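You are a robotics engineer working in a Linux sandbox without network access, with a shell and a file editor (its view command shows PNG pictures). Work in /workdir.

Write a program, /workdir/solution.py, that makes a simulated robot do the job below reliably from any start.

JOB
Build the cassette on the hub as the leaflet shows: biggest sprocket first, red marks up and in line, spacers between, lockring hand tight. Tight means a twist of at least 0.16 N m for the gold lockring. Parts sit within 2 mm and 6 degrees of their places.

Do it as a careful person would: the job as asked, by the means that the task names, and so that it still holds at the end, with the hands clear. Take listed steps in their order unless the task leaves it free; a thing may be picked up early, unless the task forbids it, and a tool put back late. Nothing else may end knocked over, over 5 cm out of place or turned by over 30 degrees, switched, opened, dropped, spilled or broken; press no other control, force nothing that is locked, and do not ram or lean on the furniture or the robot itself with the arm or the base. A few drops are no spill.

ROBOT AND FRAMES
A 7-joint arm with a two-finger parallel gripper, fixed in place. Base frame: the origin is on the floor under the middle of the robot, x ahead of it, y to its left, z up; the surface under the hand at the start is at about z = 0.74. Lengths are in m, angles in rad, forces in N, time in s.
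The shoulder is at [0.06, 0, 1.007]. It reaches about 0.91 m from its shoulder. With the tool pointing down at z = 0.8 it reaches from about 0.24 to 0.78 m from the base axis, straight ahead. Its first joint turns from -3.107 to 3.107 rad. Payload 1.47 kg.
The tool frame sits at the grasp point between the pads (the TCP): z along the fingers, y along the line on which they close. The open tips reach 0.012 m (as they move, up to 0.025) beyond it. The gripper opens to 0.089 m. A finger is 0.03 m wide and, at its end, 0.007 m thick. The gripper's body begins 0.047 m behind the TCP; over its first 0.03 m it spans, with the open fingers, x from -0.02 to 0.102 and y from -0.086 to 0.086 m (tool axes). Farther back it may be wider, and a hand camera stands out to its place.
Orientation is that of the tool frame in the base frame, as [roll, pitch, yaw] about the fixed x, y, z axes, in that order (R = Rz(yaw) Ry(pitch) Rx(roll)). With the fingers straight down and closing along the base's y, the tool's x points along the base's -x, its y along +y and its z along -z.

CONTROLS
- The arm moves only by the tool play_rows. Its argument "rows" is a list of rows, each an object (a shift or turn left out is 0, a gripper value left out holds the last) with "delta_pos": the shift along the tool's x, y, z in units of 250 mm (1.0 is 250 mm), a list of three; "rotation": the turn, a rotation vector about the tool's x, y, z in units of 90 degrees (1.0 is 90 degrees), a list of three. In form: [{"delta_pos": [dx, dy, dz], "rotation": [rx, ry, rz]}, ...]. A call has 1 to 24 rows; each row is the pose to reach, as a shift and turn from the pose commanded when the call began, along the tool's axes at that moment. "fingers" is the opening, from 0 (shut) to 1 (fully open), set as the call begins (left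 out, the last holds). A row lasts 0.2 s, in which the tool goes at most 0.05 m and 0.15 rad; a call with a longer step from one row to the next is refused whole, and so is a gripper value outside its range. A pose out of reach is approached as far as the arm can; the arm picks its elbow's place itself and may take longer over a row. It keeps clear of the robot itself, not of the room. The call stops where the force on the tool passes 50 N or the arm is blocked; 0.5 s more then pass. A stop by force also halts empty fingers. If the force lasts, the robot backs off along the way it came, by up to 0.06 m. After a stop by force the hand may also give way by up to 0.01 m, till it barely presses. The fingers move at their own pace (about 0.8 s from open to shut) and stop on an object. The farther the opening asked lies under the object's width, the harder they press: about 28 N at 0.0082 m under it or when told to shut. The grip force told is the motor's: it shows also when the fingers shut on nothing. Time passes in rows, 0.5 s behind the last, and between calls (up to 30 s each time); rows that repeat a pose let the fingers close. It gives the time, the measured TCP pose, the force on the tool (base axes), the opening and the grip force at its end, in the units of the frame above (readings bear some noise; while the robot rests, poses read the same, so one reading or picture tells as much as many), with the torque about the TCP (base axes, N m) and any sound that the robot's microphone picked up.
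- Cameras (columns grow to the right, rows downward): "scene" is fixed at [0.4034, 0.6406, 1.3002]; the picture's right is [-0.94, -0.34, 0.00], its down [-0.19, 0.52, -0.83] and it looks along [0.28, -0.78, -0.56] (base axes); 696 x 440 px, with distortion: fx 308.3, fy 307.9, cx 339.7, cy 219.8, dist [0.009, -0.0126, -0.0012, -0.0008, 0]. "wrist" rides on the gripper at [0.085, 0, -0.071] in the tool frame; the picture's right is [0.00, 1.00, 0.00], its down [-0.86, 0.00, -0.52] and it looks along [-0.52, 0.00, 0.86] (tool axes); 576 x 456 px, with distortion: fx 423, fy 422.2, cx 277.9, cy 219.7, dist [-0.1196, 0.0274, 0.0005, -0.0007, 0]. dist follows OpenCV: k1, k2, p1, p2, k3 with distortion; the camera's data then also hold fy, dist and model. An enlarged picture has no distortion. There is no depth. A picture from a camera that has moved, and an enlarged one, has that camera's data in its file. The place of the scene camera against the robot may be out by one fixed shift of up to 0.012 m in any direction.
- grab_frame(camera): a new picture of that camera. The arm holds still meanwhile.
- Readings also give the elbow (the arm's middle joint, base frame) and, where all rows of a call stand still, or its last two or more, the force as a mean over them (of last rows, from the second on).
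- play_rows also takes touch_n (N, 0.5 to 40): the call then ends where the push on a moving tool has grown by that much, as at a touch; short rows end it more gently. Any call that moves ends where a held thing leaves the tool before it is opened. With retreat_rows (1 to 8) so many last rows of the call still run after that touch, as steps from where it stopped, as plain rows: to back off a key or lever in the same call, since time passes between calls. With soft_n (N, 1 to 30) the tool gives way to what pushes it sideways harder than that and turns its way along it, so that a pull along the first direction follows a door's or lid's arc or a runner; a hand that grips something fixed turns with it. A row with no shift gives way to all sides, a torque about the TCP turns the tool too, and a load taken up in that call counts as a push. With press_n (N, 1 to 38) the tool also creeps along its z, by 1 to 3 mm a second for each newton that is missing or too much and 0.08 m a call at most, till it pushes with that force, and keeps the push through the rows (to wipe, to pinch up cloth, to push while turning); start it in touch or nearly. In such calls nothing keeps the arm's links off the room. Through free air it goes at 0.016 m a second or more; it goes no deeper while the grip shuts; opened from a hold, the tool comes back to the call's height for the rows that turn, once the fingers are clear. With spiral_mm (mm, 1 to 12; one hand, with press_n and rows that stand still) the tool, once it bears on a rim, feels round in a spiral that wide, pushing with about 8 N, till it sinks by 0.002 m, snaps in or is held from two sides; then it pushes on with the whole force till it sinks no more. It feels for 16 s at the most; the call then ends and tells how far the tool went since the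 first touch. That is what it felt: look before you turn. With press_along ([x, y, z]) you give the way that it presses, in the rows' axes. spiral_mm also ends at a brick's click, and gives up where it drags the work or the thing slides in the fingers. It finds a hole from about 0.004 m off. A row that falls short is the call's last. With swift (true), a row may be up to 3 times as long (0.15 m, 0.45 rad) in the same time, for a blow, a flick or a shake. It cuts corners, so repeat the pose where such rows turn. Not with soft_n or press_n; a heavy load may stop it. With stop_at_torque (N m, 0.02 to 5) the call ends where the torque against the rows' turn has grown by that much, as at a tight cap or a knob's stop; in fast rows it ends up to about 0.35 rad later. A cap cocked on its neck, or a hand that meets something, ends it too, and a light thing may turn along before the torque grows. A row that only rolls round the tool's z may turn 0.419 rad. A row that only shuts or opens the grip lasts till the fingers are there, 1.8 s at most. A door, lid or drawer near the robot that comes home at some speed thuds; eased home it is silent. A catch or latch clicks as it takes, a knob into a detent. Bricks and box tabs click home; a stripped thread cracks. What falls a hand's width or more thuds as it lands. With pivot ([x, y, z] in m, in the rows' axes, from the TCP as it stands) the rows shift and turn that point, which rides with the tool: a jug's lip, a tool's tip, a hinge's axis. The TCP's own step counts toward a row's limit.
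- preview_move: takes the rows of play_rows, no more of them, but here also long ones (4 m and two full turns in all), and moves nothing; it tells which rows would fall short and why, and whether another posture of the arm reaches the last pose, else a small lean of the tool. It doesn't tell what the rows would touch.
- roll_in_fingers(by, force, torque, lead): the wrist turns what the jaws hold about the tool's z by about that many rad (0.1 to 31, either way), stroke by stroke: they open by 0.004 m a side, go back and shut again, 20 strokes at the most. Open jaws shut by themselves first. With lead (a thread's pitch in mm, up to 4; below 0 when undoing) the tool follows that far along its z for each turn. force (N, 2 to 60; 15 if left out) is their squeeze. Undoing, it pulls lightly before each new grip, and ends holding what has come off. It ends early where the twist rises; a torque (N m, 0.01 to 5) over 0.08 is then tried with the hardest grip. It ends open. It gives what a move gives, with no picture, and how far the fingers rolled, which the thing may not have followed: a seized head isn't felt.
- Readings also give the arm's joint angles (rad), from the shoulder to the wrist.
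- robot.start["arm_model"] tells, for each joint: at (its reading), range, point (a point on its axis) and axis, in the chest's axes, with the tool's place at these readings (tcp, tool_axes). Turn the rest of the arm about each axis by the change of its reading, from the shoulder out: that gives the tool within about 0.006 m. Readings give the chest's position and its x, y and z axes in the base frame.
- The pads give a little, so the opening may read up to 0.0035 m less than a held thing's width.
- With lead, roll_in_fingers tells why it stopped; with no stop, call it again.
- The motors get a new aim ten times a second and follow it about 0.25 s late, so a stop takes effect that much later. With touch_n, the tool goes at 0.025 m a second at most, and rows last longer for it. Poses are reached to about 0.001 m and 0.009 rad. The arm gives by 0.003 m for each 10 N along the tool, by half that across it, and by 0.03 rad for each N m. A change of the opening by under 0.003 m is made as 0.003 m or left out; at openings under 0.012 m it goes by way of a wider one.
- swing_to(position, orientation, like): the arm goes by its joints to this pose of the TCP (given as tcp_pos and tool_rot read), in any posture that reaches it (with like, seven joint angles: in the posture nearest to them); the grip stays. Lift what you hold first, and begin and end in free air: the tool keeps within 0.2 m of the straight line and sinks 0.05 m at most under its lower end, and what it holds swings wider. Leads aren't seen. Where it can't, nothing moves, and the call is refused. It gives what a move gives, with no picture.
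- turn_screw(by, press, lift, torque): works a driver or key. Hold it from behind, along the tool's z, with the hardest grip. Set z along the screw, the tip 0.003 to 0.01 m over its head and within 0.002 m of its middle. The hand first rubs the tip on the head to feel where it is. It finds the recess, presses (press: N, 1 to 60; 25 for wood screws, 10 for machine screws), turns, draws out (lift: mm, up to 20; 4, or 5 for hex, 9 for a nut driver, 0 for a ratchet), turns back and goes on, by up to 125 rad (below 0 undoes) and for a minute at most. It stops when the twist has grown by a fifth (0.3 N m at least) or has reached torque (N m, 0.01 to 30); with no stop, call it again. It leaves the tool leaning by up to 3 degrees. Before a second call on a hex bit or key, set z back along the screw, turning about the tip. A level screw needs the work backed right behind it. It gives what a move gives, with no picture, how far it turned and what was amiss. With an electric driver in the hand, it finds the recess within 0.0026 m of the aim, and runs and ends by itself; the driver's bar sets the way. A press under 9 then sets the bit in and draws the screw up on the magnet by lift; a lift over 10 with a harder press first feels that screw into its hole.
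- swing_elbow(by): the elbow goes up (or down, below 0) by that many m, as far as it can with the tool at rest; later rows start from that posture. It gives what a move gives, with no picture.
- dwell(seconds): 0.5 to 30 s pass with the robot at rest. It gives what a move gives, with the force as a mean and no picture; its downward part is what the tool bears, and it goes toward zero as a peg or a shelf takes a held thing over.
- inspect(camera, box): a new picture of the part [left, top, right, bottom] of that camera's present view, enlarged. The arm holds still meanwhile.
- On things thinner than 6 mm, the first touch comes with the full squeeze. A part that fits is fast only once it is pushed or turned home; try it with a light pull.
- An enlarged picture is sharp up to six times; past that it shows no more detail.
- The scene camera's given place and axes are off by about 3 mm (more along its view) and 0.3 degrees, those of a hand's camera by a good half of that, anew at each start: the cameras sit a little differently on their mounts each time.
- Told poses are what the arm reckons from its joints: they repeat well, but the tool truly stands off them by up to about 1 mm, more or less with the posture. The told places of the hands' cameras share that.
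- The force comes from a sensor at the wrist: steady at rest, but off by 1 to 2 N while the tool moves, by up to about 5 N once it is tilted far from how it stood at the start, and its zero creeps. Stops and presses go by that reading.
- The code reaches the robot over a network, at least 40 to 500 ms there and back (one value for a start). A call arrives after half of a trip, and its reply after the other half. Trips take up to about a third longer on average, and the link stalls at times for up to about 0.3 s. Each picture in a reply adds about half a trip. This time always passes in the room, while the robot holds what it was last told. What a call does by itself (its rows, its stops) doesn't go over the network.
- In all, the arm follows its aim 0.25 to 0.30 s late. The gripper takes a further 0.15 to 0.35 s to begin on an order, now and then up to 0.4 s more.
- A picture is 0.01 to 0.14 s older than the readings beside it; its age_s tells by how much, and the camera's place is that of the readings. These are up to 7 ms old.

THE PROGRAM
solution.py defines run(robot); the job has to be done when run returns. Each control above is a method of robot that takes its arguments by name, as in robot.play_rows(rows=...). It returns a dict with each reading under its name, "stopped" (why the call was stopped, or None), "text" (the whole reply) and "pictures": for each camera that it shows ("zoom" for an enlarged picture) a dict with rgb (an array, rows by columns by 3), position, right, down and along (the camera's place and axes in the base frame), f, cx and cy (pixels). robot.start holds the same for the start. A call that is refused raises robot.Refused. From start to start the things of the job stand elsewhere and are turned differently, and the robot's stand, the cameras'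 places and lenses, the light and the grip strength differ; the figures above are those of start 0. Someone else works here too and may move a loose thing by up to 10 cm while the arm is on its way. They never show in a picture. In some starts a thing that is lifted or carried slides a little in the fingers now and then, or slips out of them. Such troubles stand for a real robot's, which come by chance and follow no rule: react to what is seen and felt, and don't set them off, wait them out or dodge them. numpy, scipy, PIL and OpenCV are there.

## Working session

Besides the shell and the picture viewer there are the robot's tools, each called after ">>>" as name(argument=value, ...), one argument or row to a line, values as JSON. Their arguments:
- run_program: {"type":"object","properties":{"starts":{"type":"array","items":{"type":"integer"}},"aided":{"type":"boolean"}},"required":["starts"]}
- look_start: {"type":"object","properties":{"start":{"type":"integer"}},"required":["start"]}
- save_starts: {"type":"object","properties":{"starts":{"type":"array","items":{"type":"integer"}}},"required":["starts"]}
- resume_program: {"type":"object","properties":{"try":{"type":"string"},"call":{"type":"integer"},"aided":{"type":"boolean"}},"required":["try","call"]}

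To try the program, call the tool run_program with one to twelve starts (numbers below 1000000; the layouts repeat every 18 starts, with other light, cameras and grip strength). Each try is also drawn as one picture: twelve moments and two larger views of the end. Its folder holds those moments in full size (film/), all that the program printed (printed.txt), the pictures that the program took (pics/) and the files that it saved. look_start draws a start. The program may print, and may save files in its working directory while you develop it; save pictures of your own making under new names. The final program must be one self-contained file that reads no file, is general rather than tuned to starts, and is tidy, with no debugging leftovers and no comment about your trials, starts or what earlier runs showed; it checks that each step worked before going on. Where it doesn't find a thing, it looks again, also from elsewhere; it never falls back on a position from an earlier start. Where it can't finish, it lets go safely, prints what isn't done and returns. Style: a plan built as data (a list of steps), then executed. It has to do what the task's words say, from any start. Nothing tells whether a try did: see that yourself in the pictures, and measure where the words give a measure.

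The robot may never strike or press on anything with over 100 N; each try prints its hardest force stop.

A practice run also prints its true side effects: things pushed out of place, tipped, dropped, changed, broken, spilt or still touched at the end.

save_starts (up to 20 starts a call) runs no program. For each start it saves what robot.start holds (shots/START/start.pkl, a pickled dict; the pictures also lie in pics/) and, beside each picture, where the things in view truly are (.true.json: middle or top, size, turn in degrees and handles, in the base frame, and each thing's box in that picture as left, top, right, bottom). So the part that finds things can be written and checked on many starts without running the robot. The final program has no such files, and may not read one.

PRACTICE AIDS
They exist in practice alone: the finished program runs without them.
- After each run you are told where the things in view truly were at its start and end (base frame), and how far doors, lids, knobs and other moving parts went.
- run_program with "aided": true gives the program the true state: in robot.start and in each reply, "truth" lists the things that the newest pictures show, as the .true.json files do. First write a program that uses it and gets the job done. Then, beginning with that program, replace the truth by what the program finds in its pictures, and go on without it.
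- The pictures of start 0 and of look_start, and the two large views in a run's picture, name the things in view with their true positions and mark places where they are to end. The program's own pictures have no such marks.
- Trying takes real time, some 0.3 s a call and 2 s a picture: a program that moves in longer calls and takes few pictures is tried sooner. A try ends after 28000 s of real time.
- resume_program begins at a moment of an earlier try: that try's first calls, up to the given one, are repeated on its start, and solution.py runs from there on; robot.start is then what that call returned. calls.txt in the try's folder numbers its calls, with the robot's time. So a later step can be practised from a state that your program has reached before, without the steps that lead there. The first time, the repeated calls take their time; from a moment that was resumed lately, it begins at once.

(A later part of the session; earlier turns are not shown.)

```bash
cd /workdir/my; wc -l src/*.py; cat build.sh; cat src/e_job.py
```

```text
  155 src/a_geometry.py
  175 src/b_shapes.py
  329 src/c_vision.py
  158 src/d_arm.py
   14 src/dbg.py
  579 src/e_job.py
   31 src/x1.py
   17 src/x2.py
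   49 src/x3.py
   42 src/x4.py
   37 src/x5.py
 1586 total
#!/bin/bash
cd /workdir/my/src; cat a_geometry.py dbg.py b_shapes.py c_vision.py d_arm.py e_job.py $@ > /workdir/solution.py; python3 -m py_compile /workdir/solution.py && echo built


# ---------------------------------------------------------------- the job

class Bench:
    """What has been seen where, and the search for what hasn't."""

    def __init__(self, arm):
        self.arm = arm
        self.seen = {part: [] for part in (HUB, *SPROCKETS, SPACER, LOCKRING)}     # (score, pose) of each sighting
        self.pegs = []      # places of the pegs that the parts wait on
        self.rows = 0.0     # direction of the rows of spacers
        self.side = 0.0

    def places(self, *parts):
        return [pose.p for part in parts for _, pose in self.seen[part]]

    def enter(self, part, score, pose):
        """Keeps the best sighting of each place."""
        if all(level_distance(pose.p, other.p) > 15 * MM or score > rival for rival, other in self.seen[part]):
            self.forget(part, pose)
            self.seen[part].append((score, pose))

    def forget(self, part, pose):
        self.seen[part] = [entry for entry in self.seen[part] if level_distance(pose.p, entry[1].p) > 15 * MM]

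    def search(self, wanted):
        """Surveys the bench anew until it has seen the wanted number of each part; returns the pictures."""
        arm, pictures = self.arm, []
        self.seen.update({part: [] for part in wanted})
        arm.rise()
        spots = [(np.radians(angle), 0.43) for angle in range(-75, 106, 30)]
        spots += [(np.radians(angle), 0.68) for angle in range(-70, 91, 20)]
        while spots and any(len(self.seen[part]) < count for part, count in wanted.items()):
            known = self.places(*self.seen)
            focus = np.mean(known, axis=0) if known else arm.aim.p
            spot = min(spots, key=lambda s: level_distance(viewpoint(*s).p, focus))
            spots.remove(spot)
            if not arm.swing(viewpoint(*spot)):
                log('swing refused', spot)  # DBG
                continue
            pictures.append(arm.picture())
            view = View(pictures[-1], arm.mount, arm.balance)
            edges = EdgeMap(view, Pose(view.middle_at(BENCH_HEIGHT)).at_height(0.0), 0.32)
            for part in wanted:
                for score, pose in edges.detect(part, part.waits_at):
                    self.enter(part, score, pose)
            log('survey', np.degrees(spot[0]), spot[1], [len(v) for v in self.seen.values()])  # DBG
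        return pictures

    def look_down(self, spot):
        """Views straight down from either side of a spot; the sides change from look to look."""
        self.side += 1.1
        cameras = [Pose(spot + way * turn_z(self.side)[:, 0]).at_height(HUB.waits_at + 0.19).p for way in (-0.04, 0.04)]
        return [self.arm.look() for camera in cameras if self.arm.swing(overhead(camera))]

    def look_for(self, part, last_place, hub):
        """Finds a stray part, lying any way: near where it was last, else from ever farther pegs."""
        stations, others = sorted([hub.p, *self.pegs], key=lambda spot: level_distance(spot, last_place)), self.places(part)
        self.arm.rise()
        self.arm.set_opening(0.09)
        while stations:
            station, views = stations[0], self.look_down(stations[0])
            stations = [spot for spot in stations if level_distance(spot, station) > 0.14]
            log('  looking at', station * 1000, self.arm.reply['clock'])  # DBG
            middle = Pose(last_place if level_distance(station, last_place) < 0.1 else station).at_height(BOARD_HEIGHT)
            tiles = [Pose(spot) for spot in (middle.p, *middle.apply(ring_points(0.115, count=6)))]
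            regions = [(Pose(hub.p), 0.03, range(-24, 17, 4), 0.9)] if level_distance(station, hub.p) < 0.1 else []
            regions += [(tiles[0], 0.07, range(-40, 57, 6), 0.9)]
            regions += [(tile, 0.07, range(-12, 31, 6), 0.1) for tile in tiles[1:]]
            regions += [(tile, 0.07, range(-40, 57, 8), 0.9) for tile in tiles[1:]]
            for centre, radius, rises, steepest in regions if views else []:
                place = locate(views, part, centre, radius, rises, steepest=steepest, lenience=0.08, others=others)
                if place is not None:
                    return place
        raise Setback(f"the {part.name} wasn't found")

    def take_stock(self, parts):
        """Notes where these parts wait, and their pegs; returns the pictures taken."""
        pictures = self.search(Counter(parts))
        for part, entries in self.seen.items(): log('  stock', part.name, [(round(s, 2), (p.p[:2] * 1000).round(), round(np.degrees(p.yaw))) for s, p in entries])  # DBG
        self.pegs += self.places(*SPROCKETS, SPACER)
        steps = np.array([complex(*(a - b)[:2]) for a, b in combinations(self.places(SPACER), 2)])
        steps = steps[(abs(steps) > 50 * MM) & (abs(steps) < 78 * MM)]
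        if len(steps):
            self.rows = np.angle(np.sum((steps / abs(steps)) ** 4)) / 4
        return pictures


@dataclass
class Load:
    """A part in the hand."""

    part: Part
    held: Pose          # its pose in the tool frame
    yaw: float          # its yaw on the hub
    tries: int = 0


class Job:
    def __init__(self, robot):
        self.arm = Arm(robot)
        self.bench = Bench(self.arm)
        self.hub = None
        self.drift = np.zeros(3)    # from where the hub shows from aside to where it shows from right above
        self.stack = []         # (part, height of its top over the hub's rim)
        self.load = None
        self.short_steps = 0    # how many more short steps the lockring is to be turned by
        self.lost_at = None     # where the part of the present step was last known to be
        self.home = None        # where it waited
        self.misses = []        # headings at which it couldn't be picked up

    # ---- finding

    def survey(self):
        arm = self.arm
        arm.set_opening(0.09)
        first = arm.picture()
        arm.mount, arm.balance = calibrate_mount([first])[0], colour_balance(first)
        pictures = self.bench.take_stock([HUB, *STACKING_ORDER])
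        arm.mount, share = calibrate_mount([first] + pictures[:5])
        log('mount', arm.mount.offset_from(NOMINAL_MOUNT) * 1000, share)  # DBG

    def find_hub(self):
        arm = self.arm
        if not self.bench.seen[HUB]:
            self.bench.search({HUB: 3})
        arm.rise()
        for _, guess in sorted(self.bench.seen[HUB], key=lambda entry: -entry[0]):
            for side in (0.0, 2.1, -2.1):
                if not arm.swing(overhead(guess.p + 0.055 * guess.spun(side).R[:, 0] + 0.19 * UP)):
                    continue
                view = arm.look()
                found = EdgeMap(view, Pose(guess.p), 0.07).detect(HUB)
                log('hub candidates', [(s, fmt(p)) for s, p in found])  # DBG
                if not found:
                    break
                pose, _ = measure([view], HUB, found[0][1], shifts=along_sight(view, guess.p, (-4, 0, 4)))
                marked, clear = turned_to_mark(HUB, view, pose)
                pose = measure_hub(view, marked, lenience=0.15)
                log('hub', fmt(marked), clear, 'r', level_distance(marked.p, SHOULDER))  # DBG
                if clear and pose is not None:
                    self.hub = pose
                    return
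        self.bench.seen[HUB] = []
        raise Setback("the hub wasn't found")

    def see_hub(self, view):
        """Measures the hub anew, as the arm's readings differ a little from posture to posture."""
        pose = measure_hub(view, self.hub)
        if pose is None:
            self.back_off()
            self.find_hub()
            raise Setback("the hub had to be found again")
        self.hub = pose

    def see_load(self, view):
        """Measures how the part sits in the hand."""
        load = self.load
        pose = locate([view], load.part, view.tool @ load.held, 15 * MM, rises=(-3, 0, 3, 6))
        if pose is None:
            raise Setback(f"the {load.part.name} doesn't show in the hand")
        load.held = view.tool.inverse() @ pose

    def whereabouts(self, part):
        """Where the part was seen; it is looked for if it has gone missing."""
        sightings = self.bench.seen[part]
        if self.lost_at is not None or not sightings:
            return self.bench.look_for(part, self.hub.p if self.lost_at is None else self.lost_at, self.hub)
        if part is SPACER:
            return min((pose for _, pose in sightings), key=lambda pose: level_distance(pose.p, self.hub.p))
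        return max(sightings, key=lambda entry: entry[0])[1]

    # ---- picking up

    def obstacles(self, place):
        """The hub, the pegs and the parts on them, other than what stands at this place, as upright posts."""
        x, y, rim = self.hub.p
        posts = [(x, y, rim + 12 * MM, 9 * MM), (x, y, rim, 21 * MM), (x, y, rim - FLANGE_DEPTH, FLANGE_RADIUS)]
        posts += [(x, y, rim + top, part.width / 2) for part, top in self.stack]
        posts += [(*spot, part.width / 2) for part in (*SPROCKETS, LOCKRING) for spot in self.bench.places(part)]
        for x, y, z in self.bench.pegs:
            posts += [(x, y, z + 8 * MM, 17 * MM), (x, y, z, 22 * MM)]
        return np.array([post for post in posts if level_distance(np.array(post), place) > 12 * MM])

    def choose_grip(self, part, place, present=None):
        """The tool pose that takes the part, and the part's yaw on the hub.

        The hand is in reach at both places, clear of the rest and, if its present pose is given, near to that.
        """
        hand, posts = hand_points(part.width + 11 * MM), self.obstacles(place.p)
        headings = turns = np.radians(np.arange(0, 360, 10))
        if part.teeth:
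            headings = place.yaw + np.arange(2 * part.teeth) * np.pi / part.teeth
        elif part is SPACER and any(np.linalg.norm(place.p - peg) < 8 * MM for peg in self.bench.pegs):
            headings = self.bench.rows + np.arange(4) * np.pi / 2       # only so do the jaws miss the ribs that it rests on

        def cost_at_hub(tool):
            wrist = wrist_angle(tool.p, tool.heading) + (0.0 if tool.lean > 0.1 else np.pi / 2)
            return min(strain(tool), 20) + 0.5 * abs(wrist) + 30 * max(-tool.lean - 0.1, tool.lean - 0.6, 0)

        options = []
        for lean in LEANS:
            easiest = min(turns, key=lambda heading: cost_at_hub(part.grip(self.hub.raised(0.03), heading, lean)))
            for heading in headings:
                tool = part.grip(place, heading, lean)
                yaw = self.hub.yaw if part.teeth else place.yaw + easiest - heading
                at_hub = Pose(self.hub.p + 0.03 * UP, turn_z(yaw)) @ place.inverse() @ tool
                gap = clearance(tool.apply(hand), posts)
                cost = (strain(tool.at_height(TRAVEL_HEIGHT)) + cost_at_hub(at_hub)
                        + lean * (8 + 1000 * abs(part.contact(place, heading))) + 2000 * part.slant(place, heading)
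                        + 0.2 * abs(wrist_angle(tool.p, heading) - wrist_angle(at_hub.p, at_hub.heading))
                        + 3000 * max(8 * MM - gap, 0) + 100 * max(20 * MM - gap, 0)
                        + sum(10 * np.cos(heading - miss) ** 8 for miss in self.misses))
                if present is not None:
                    cost += 3 * np.linalg.norm(tool.offset_from(present)[3:])
                options.append((cost, tool, yaw, at_hub, gap))
        best = min(options, key=lambda option: option[0])
        log('  grip: cost %.1f wrists %.0f %.0f lean %.0f gap %.1f hublean %.0f slant %.1f' % (best[0], np.degrees(wrist_angle(place.p, best[1].heading)), np.degrees(wrist_angle(self.hub.p, best[3].heading)), np.degrees(best[1].lean), best[4] * 1000, np.degrees(best[3].lean), 1000 * part.slant(place, best[1].heading)))  # DBG
        return best[1:3]

    def approach(self, part):
        """Brings the open hand over the part and measures where it lies."""
        arm, stray = self.arm, self.lost_at is not None or not self.bench.seen[part]
        guess = self.whereabouts(part)
        self.bench.forget(part, guess)
        self.lost_at = guess.p
        arm.set_opening(part.width + 11 * MM)
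        arm.travel(self.choose_grip(part, guess)[0].raised(max(SPROCKETS[0].waits_at - guess.p[2], 0.0) + 0.028))
        show(arm, 'above')  # DBG
        if stray:
            return locate([arm.look()], part, guess, 12 * MM, steepest=0.1, lenience=0.0) or guess
        place = locate([arm.look()], part, guess, 25 * MM, tilt_leeway=0.01)
        self.home = place if place is not None and place.tilt < 0.1 else guess
        if place is None:
            self.bench.take_stock(STACKING_ORDER[len(self.stack):])
            self.lost_at = None if self.bench.seen[part] else guess.p
            raise Setback(f"the {part.name} isn't where it was")
        return place

    def pick_up(self, part):
        """Takes the part by its rim and lifts it."""
        arm = self.arm
        place = self.approach(part)
        grip, yaw = self.choose_grip(part, place, arm.aim)
        self.misses.append(grip.heading)
        over = grip.at_height(arm.aim.p[2])
        arm.move(over, grip.at_height(max(grip.p[2] + 0.012, over.p[2] - 0.016)), step=0.015, settle=2)
        empty = arm.force[2]
        arm.move(grip, step=0.003, touch_n=3)
        show(arm, 'down %.1f' % ((arm.tool.p[2] - grip.p[2]) * 1000))  # DBG
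        if arm.tool.p[2] - grip.p[2] > part.bite:
            raise Setback(f"the fingers met something above the {part.name}")
        arm.set_opening(part.width - 12 * MM)
        show(arm, 'grip')  # DBG
        self.load = Load(part, arm.tool.inverse() @ place, yaw)
        self.check_load()
        arm.move(grip.raised(0.012), step=0.004, settle=3)
        log('  weight %.2f of %.2f' % (empty - arm.force[2], part.weight))  # DBG
        if empty - arm.force[2] > part.weight + 1.0:
            arm.move(grip, step=0.003)
            self.load = None
            raise Setback(f"something else comes up with the {part.name}")
        self.misses = []

    def holds_load(self):
        return self.load is not None and abs(self.arm.opening - self.load.part.width) < 3 * MM

    def check_load(self):
        if not self.holds_load():
            show(self.arm, 'LOST')  # DBG
            raise Setback(f"the {self.load.part.name} isn't in the hand")

    # ---- stacking

    def on_axis(self, height, shift=(0.0, 0.0), turn=0.0):
        """The tool pose that holds the load level on the hub's axis, its top this high over the rim."""
        return Pose(self.hub.p + self.drift + [*shift, height], turn_z(self.load.yaw + turn)) @ self.load.held.inverse()

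    def load_height(self):
        return (self.arm.tool @ self.load.held).p[2] - self.hub.p[2]

    def sighting_pose(self, tool, ray):
        """The tool shifted aside, so that the camera sees the hub along this ray."""
        camera = tool.apply(CAMERA_PLACE)
        spot = camera + ray * (self.hub.p[2] - camera[2]) / ray[2]
        return Pose(tool.p + self.hub.p - spot, tool.R)

    def held_awkwardly(self):
        """Whether the load is barely held, or so askew that the hand can't well bring it onto the hub."""
        tool, load = self.on_axis(0.03), self.load
        log('  awkward? strain %.1f lean %.0f roll %.0f overhang %.1f' % (strain(tool), np.degrees(tool.lean), np.degrees(tool.R[2, 1]), 1000 * load.part.overhang(load.held)))  # DBG
        return (strain(tool) > 15 or not -0.2 < tool.lean < 0.6 or abs(tool.R[2, 1]) > 0.2
                or load.part.overhang(load.held) < 2.4 * MM)

    def line_up(self):
        """Carries the load to the hub and holds it just over the rim, with the red marks in line."""
        arm, load = self.arm, self.load
        entry = THREAD_START if load.part is LOCKRING else load.part.thickness
        above = self.on_axis(entry + 26 * MM)
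        arm.travel(self.sighting_pose(above, above.R @ PAST_THE_LOAD))
        show(arm, 'sight')  # DBG
        self.check_load()
        view = arm.look()
        self.see_hub(view)
        self.see_load(view)
        if load.part.teeth:
            load.yaw = self.hub.yaw
        arm.move(self.on_axis(entry + 26 * MM), self.on_axis(entry + 15 * MM), step=0.02, settle=2)
        show(arm, 'over')  # DBG
        self.check_load()
        view = arm.look()
        self.see_load(view)
        drift = None if load.part is LOCKRING else hub_drift(view, self.hub, view.tool @ load.held)
        self.drift = self.drift if drift is None else drift
        arrived = arm.park(self.on_axis(entry + 3 * MM), step=0.006)
        show(arm, 'hover')  # DBG
        log('  off axis', ((arm.tool @ load.held).p - self.hub.p - self.drift) * 1000)  # DBG
        self.check_load()
        if not arrived:
            raise Setback(f"the {load.part.name} couldn't be brought over the hub")

    def wiggle(self, force, sway, turn):
        """Presses the load down while circling it a little and turning it to and fro."""
        arm = self.arm
        height = (arm.aim @ self.load.held).p[2] - self.hub.p[2]
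        on_rim = self.load_height() > self.load.part.thickness - 1.2 * MM
        middle = -(arm.tool.p - arm.aim.p)[:2] * on_rim
        phases = np.linspace(0, 2 * np.pi, 13)[1:]
        poses = [self.on_axis(height, middle + sway * np.array([np.cos(phase), np.sin(phase)]), turn * np.sin(2 * phase))
                 for phase in phases]
        arm.play(poses + [self.on_axis(height)] * 2, press_n=force, press_along=(-UP @ arm.aim.R).tolist())

    def check_for_slide(self):
        load, known = self.load, self.load.held
        self.see_load(self.arm.look())
        if np.linalg.norm(load.held.p - known.p) > 1.8 * MM:
            raise Setback(f"the {load.part.name} has slid in the fingers")
        load.held = known

    def push_home(self, seat):
        """Slides the load down the hub, till it or the finger tips rest on the stack."""
        arm, part = self.arm, self.load.part
        sprockets = [top for other, top in self.stack if other.teeth]
        goal = max(seat, sprockets[-1] + part.overhang(self.load.held)) if sprockets else seat
        arm.move(self.on_axis(goal - 3 * MM), step=0.002, touch_n=5)
        efforts = list(WIGGLES)
        while True:
            show(arm, f'insert {self.load_height() * 1000:.1f} goal {goal * 1000:.1f} seat {seat * 1000:.1f}')  # DBG
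            self.check_load()
            before = self.load_height()
            if before < goal + 1.2 * MM:
                return
            if part is SPACER and before < 0.0 and len(efforts) < len(WIGGLES):
                return
            if not efforts:
                raise Setback(f"the {part.name} doesn't go down the hub")
            if len(efforts) == len(WIGGLES) - 1 and before > 0.0:
                self.check_for_slide()
            log('   wiggle', efforts[0])  # DBG
            self.wiggle(*efforts[0])
            if self.load_height() > before - 1.5 * MM:
                efforts.pop(0)

    def release(self):
        """Eases the push and lets go."""
        arm, part = self.arm, self.load.part
        arm.move(arm.aim.at_height(max(arm.aim.p[2], arm.tool.p[2])))
        self.lost_at, self.load = (arm.tool @ self.load.held).p, None
        arm.set_opening(part.width + 7 * MM)

    def is_seated(self, part, seat):
        """Looks whether the part is on the hub's splines. It may hang a little: the next part takes it down."""
        arm = self.arm
        above = arm.aim.at_height(self.hub.p[2] + 0.05)
        arm.move(above, self.sighting_pose(above, turn_z(above.heading) @ [0.3, 0.0, -1.0]), step=0.015, settle=2)
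        arm.catch_up()
        view = arm.look()
        hub = measure_hub(view, self.hub) or self.hub
        guess, highest = hub.raised(max(seat, 0.0)), np.clip(-1 * MM, seat + 1.3 * MM, seat + 4.5 * MM)
        if part.teeth:
            guess, share = measure_on_hub(view, part, hub, seat)
            log('  seat: %.2f over, share %.2f' % ((guess.p[2] - hub.p[2] - seat) * 1000, share), guess.offset_from(hub)[[0, 1, 5]] * 1000)  # DBG
            if share > 0.45 and guess.p[2] - hub.p[2] < highest:
                return True
        elif part is SPACER:
            highest = 0.3 * MM
            if rim_is_covered(view, hub):
                return False
        place = locate([view], part, guess, 12 * MM, lenience=0.0 if part is SPACER else 0.12)
        if place is None:
            return part is SPACER and spacer_shows(view, hub, seat)
        log('  lies at', (place.p - hub.p) * 1000, 'seat %.1f' % (seat * 1000))  # DBG
        return place.p[2] - hub.p[2] < highest and level_distance(place.p, hub.p) < 2 * MM

    def put_on(self, part):
        if part is LOCKRING:
            seat = THREAD_START
        else:
            seat = (self.stack[-1][1] if self.stack else -FLANGE_DEPTH) + part.thickness
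        fell_on_hub = self.load is None and self.lost_at is not None and level_distance(self.arm.aim.p, self.hub.p) < 0.025
        if not (fell_on_hub and self.is_seated(part, seat)):
            if self.load is None:
                self.pick_up(part)
            self.load.tries += 1
            if self.home is not None and (self.load.tries > 3 or self.held_awkwardly()):
                self.put_back()
                raise Setback(f"the {part.name} has to be gripped afresh")
            self.line_up()
            self.push_home(seat)
            self.release()
            if not self.is_seated(part, seat):
                raise Setback(f"the {part.name} isn't seated on the hub")
        self.stack.append((part, seat))
        self.lost_at = self.home = None

    # ---- screwing

    def ring_grip(self, height, wrist, lean):
        """The tool pose that holds the lockring on the hub, its top this high over the rim."""
        grip = LOCKRING.grip(Pose(self.hub.p + self.drift).raised(height), heading_for(self.hub.p, wrist), lean)
        return grip.raised(LOCKRING.bite - TURNING_BITE)

    def choose_stroke(self):
        """The hand's lean and how far the wrist can then turn to either side of straight ahead."""
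        def sweep(lean):
            angles = np.arange(0.3, 2.35, 0.05)
            easy = [strain(self.ring_grip(THREAD_START, angle, lean)) == 0 for angle in angles]
            return angles[max(np.cumprod(easy).sum() - 1, 0)]

        lean = max(LEANS, key=lambda lean: sweep(lean) - lean)
        return lean, sweep(lean)

    def stroke(self, height, lean, sweep):
        """Grips the lockring, turns it clockwise through one sweep and lets go; returns the twist it held last.

        Once it resists, it is turned in short steps, with the twist read at rest after each.
        """
        arm, wrist = self.arm, -sweep
        idle = arm.twist_about(self.hub.p)
        arm.set_opening(LOCKRING.width - 12 * MM)
        show(arm, 'regrip')  # DBG
        while True:
            if abs(arm.opening - LOCKRING.width) > 2 * MM:
                self.short_steps = 5
                raise Setback("the fingers aren't on the lockring")
            if wrist > sweep - 0.05 or self.short_steps and arm.twist_about(self.hub.p) - idle > HAND_TIGHT + 0.04:
                break
            end = min(wrist + (0.1 if self.short_steps else 3.0), sweep)
            angles = np.linspace(wrist, end, int((end - wrist) / 0.14) + 2)[1:]
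            poses = [self.ring_grip(height - 0.3 * MM - THREAD_LEAD * (angle + sweep), angle, lean) for angle in angles]
            free = arm.follow(poses, settle=2, stop_at_torque=2 * HAND_TIGHT if self.short_steps else SNUG)
            free = free and arm.twist_about(self.hub.p) - idle < 0.7 * SNUG
            self.short_steps = max(self.short_steps - 1, 0) if free else 5
            self.turned += wrist_angle(self.hub.p, arm.aim.heading) - wrist  # DBG
            wrist = max(wrist_angle(self.hub.p, arm.aim.heading), wrist + 0.02)
            show(arm, f'turned {self.turned:.2f} twist {arm.twist_about(self.hub.p) - idle:.2f}')  # DBG
        held = arm.twist_about(self.hub.p)
        arm.set_opening(LOCKRING.width + 8 * MM)
        log('  held %.2f' % (held - arm.twist_about(self.hub.p)))  # DBG
        return held - arm.twist_about(self.hub.p)

    def tighten(self):
        """Screws the lockring down stroke by stroke, watching it sink, until it holds a firm twist."""
        arm = self.arm
        lean, sweep = self.choose_stroke()
        log('  stroke', np.degrees(lean), sweep); self.turned = 0  # DBG
        ring = self.hub.raised(self.stack[-1][1])
        arm.set_opening(LOCKRING.width + 8 * MM)
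        arm.travel(self.ring_grip(THREAD_START + 0.015, -sweep, lean))
        for _ in range(int(1.6 * (THREAD_START - THREAD_END) / THREAD_LEAD / (2 * sweep))):
            ring = locate([arm.look()], LOCKRING, Pose(ring.p), 6 * MM, rises=(-6, -3, 0, 3), tilt_leeway=0.005)
            if ring is None:
                raise Setback("the lockring doesn't show on the hub")
            height = max(ring.p[2] - self.hub.p[2], THREAD_END)
            log('  ring at %.2f' % ((ring.p[2] - self.hub.p[2]) * 1000))  # DBG
            self.stack[-1] = (LOCKRING, height)
            arm.park(self.ring_grip(height, -sweep, lean), step=0.005)
            if self.stroke(height, lean, sweep) > HAND_TIGHT:
                if height > THREAD_END + 2 * sweep * THREAD_LEAD + 1.5 * MM:
                    raise Setback("the lockring binds before it is home")
                return
            arm.catch_up()
            angles = np.linspace(wrist_angle(self.hub.p, arm.aim.heading), -sweep, int(sweep / 0.07) + 2)
            arm.follow([self.ring_grip(height, angle, lean) for angle in angles], settle=1)
        raise Setback("the lockring doesn't get tight")

    # ---- ending a step

    def back_off(self):
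        """Lifts the hand clear, after opening it a little unless it carries a part."""
        arm = self.arm
        if self.load is not None and not self.holds_load():
            self.lost_at, self.load = (arm.tool @ self.load.held).p, None
        elif self.load is None:
            arm.move(arm.aim.at_height(max(arm.aim.p[2], arm.tool.p[2])))
            arm.set_opening(arm.opening + 8 * MM)
        arm.move(arm.aim.at_height(max(arm.aim.p[2], TRAVEL_HEIGHT + 0.02)), step=0.01, settle=1)
        arm.catch_up()

    def withdraw(self):
        self.arm.rise()

    def give_up(self):
        self.back_off()
        if self.load is not None:
            self.put_back()
        self.withdraw()

    def put_back(self):
        """Sets the load down level where it waited, and lifts the hand clear."""
        arm, load = self.arm, self.load
        home = self.home.p if self.home is not None else self.lost_at
        hand, posts = hand_points(load.part.width + 7 * MM), self.obstacles(home)

        def over_home(yaw, height):
            return Pose(home + height * UP, turn_z(yaw)) @ load.held.inverse()

        def cost(yaw):
            tool = over_home(yaw, 0.0)
            return (strain(tool.at_height(TRAVEL_HEIGHT)) + 1000 * max(12 * MM - clearance(tool.apply(hand), posts), 0)
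                    + 0.5 * abs(wrist_angle(tool.p, tool.heading)))

        yaw = min(np.radians(np.arange(0, 360, 5)), key=cost)
        if load.part is SPACER:
            yaw = min(yaw + self.bench.rows - over_home(yaw, 0.0).heading + np.arange(4) * np.pi / 2, key=cost)
        log('  put back: cost %.1f lean %.0f' % (cost(yaw), np.degrees(over_home(yaw, 0).lean)))  # DBG
        arm.travel(over_home(yaw, 0.03))
        self.check_load()
        view = arm.look()
        seen = locate([view], load.part, view.tool @ load.held, 15 * MM, rises=(-3, 0, 3, 6), lenience=0.0)
        load.held = load.held if seen is None else view.tool.inverse() @ seen
        arm.park(over_home(yaw, 0.013), step=0.006)
        arm.move(over_home(yaw, -1 * MM), step=0.002, touch_n=2)
        show(arm, 'back %.1f' % (((arm.tool @ load.held).p[2] - home[2]) * 1000))  # DBG
        self.release()
        self.bench.enter(load.part, 1.0, Pose(home, turn_z(yaw)))
        self.lost_at = None if load.part.teeth else home
        self.back_off()


@dataclass
class Step:
    title: str
    action: object
    arguments: tuple = ()


def make_plan():
    plan = [Step("look over the bench", Job.survey), Step("find the hub", Job.find_hub)]
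    for index, part in enumerate(STACKING_ORDER):
        name = f"spacer {index // 2 + 1}" if part is SPACER else f"the {part.name}"
        plan.append(Step(f"put on {name}", Job.put_on, (part,)))
    return plan + [Step("screw the lockring tight", Job.tighten), Step("take the hand away", Job.withdraw)]


def carry_out(job, step):
    """Tries a step until it has worked; returns whether it did."""
    for attempt in range(ATTEMPTS):
        try:
            if attempt:
                job.back_off()
            step.action(job, *step.arguments)
            return True
        except (Setback, job.arm.robot.Refused) as trouble:
            print(f"Trying to {step.title}: {trouble}")
            log('TROUBLE', trouble)  # DBG
    return False


def run(robot):
    job, plan = Job(robot), make_plan()
    for index, step in enumerate(plan):
        log('=====', step.title)  # DBG
        if not carry_out(job, step):
            carry_out(job, Step("let go", Job.give_up))
            print("Not done: " + "; ".join(step.title for step in plan[index:]))
            return
    print("The cassette is built and its lockring is tight.")
```

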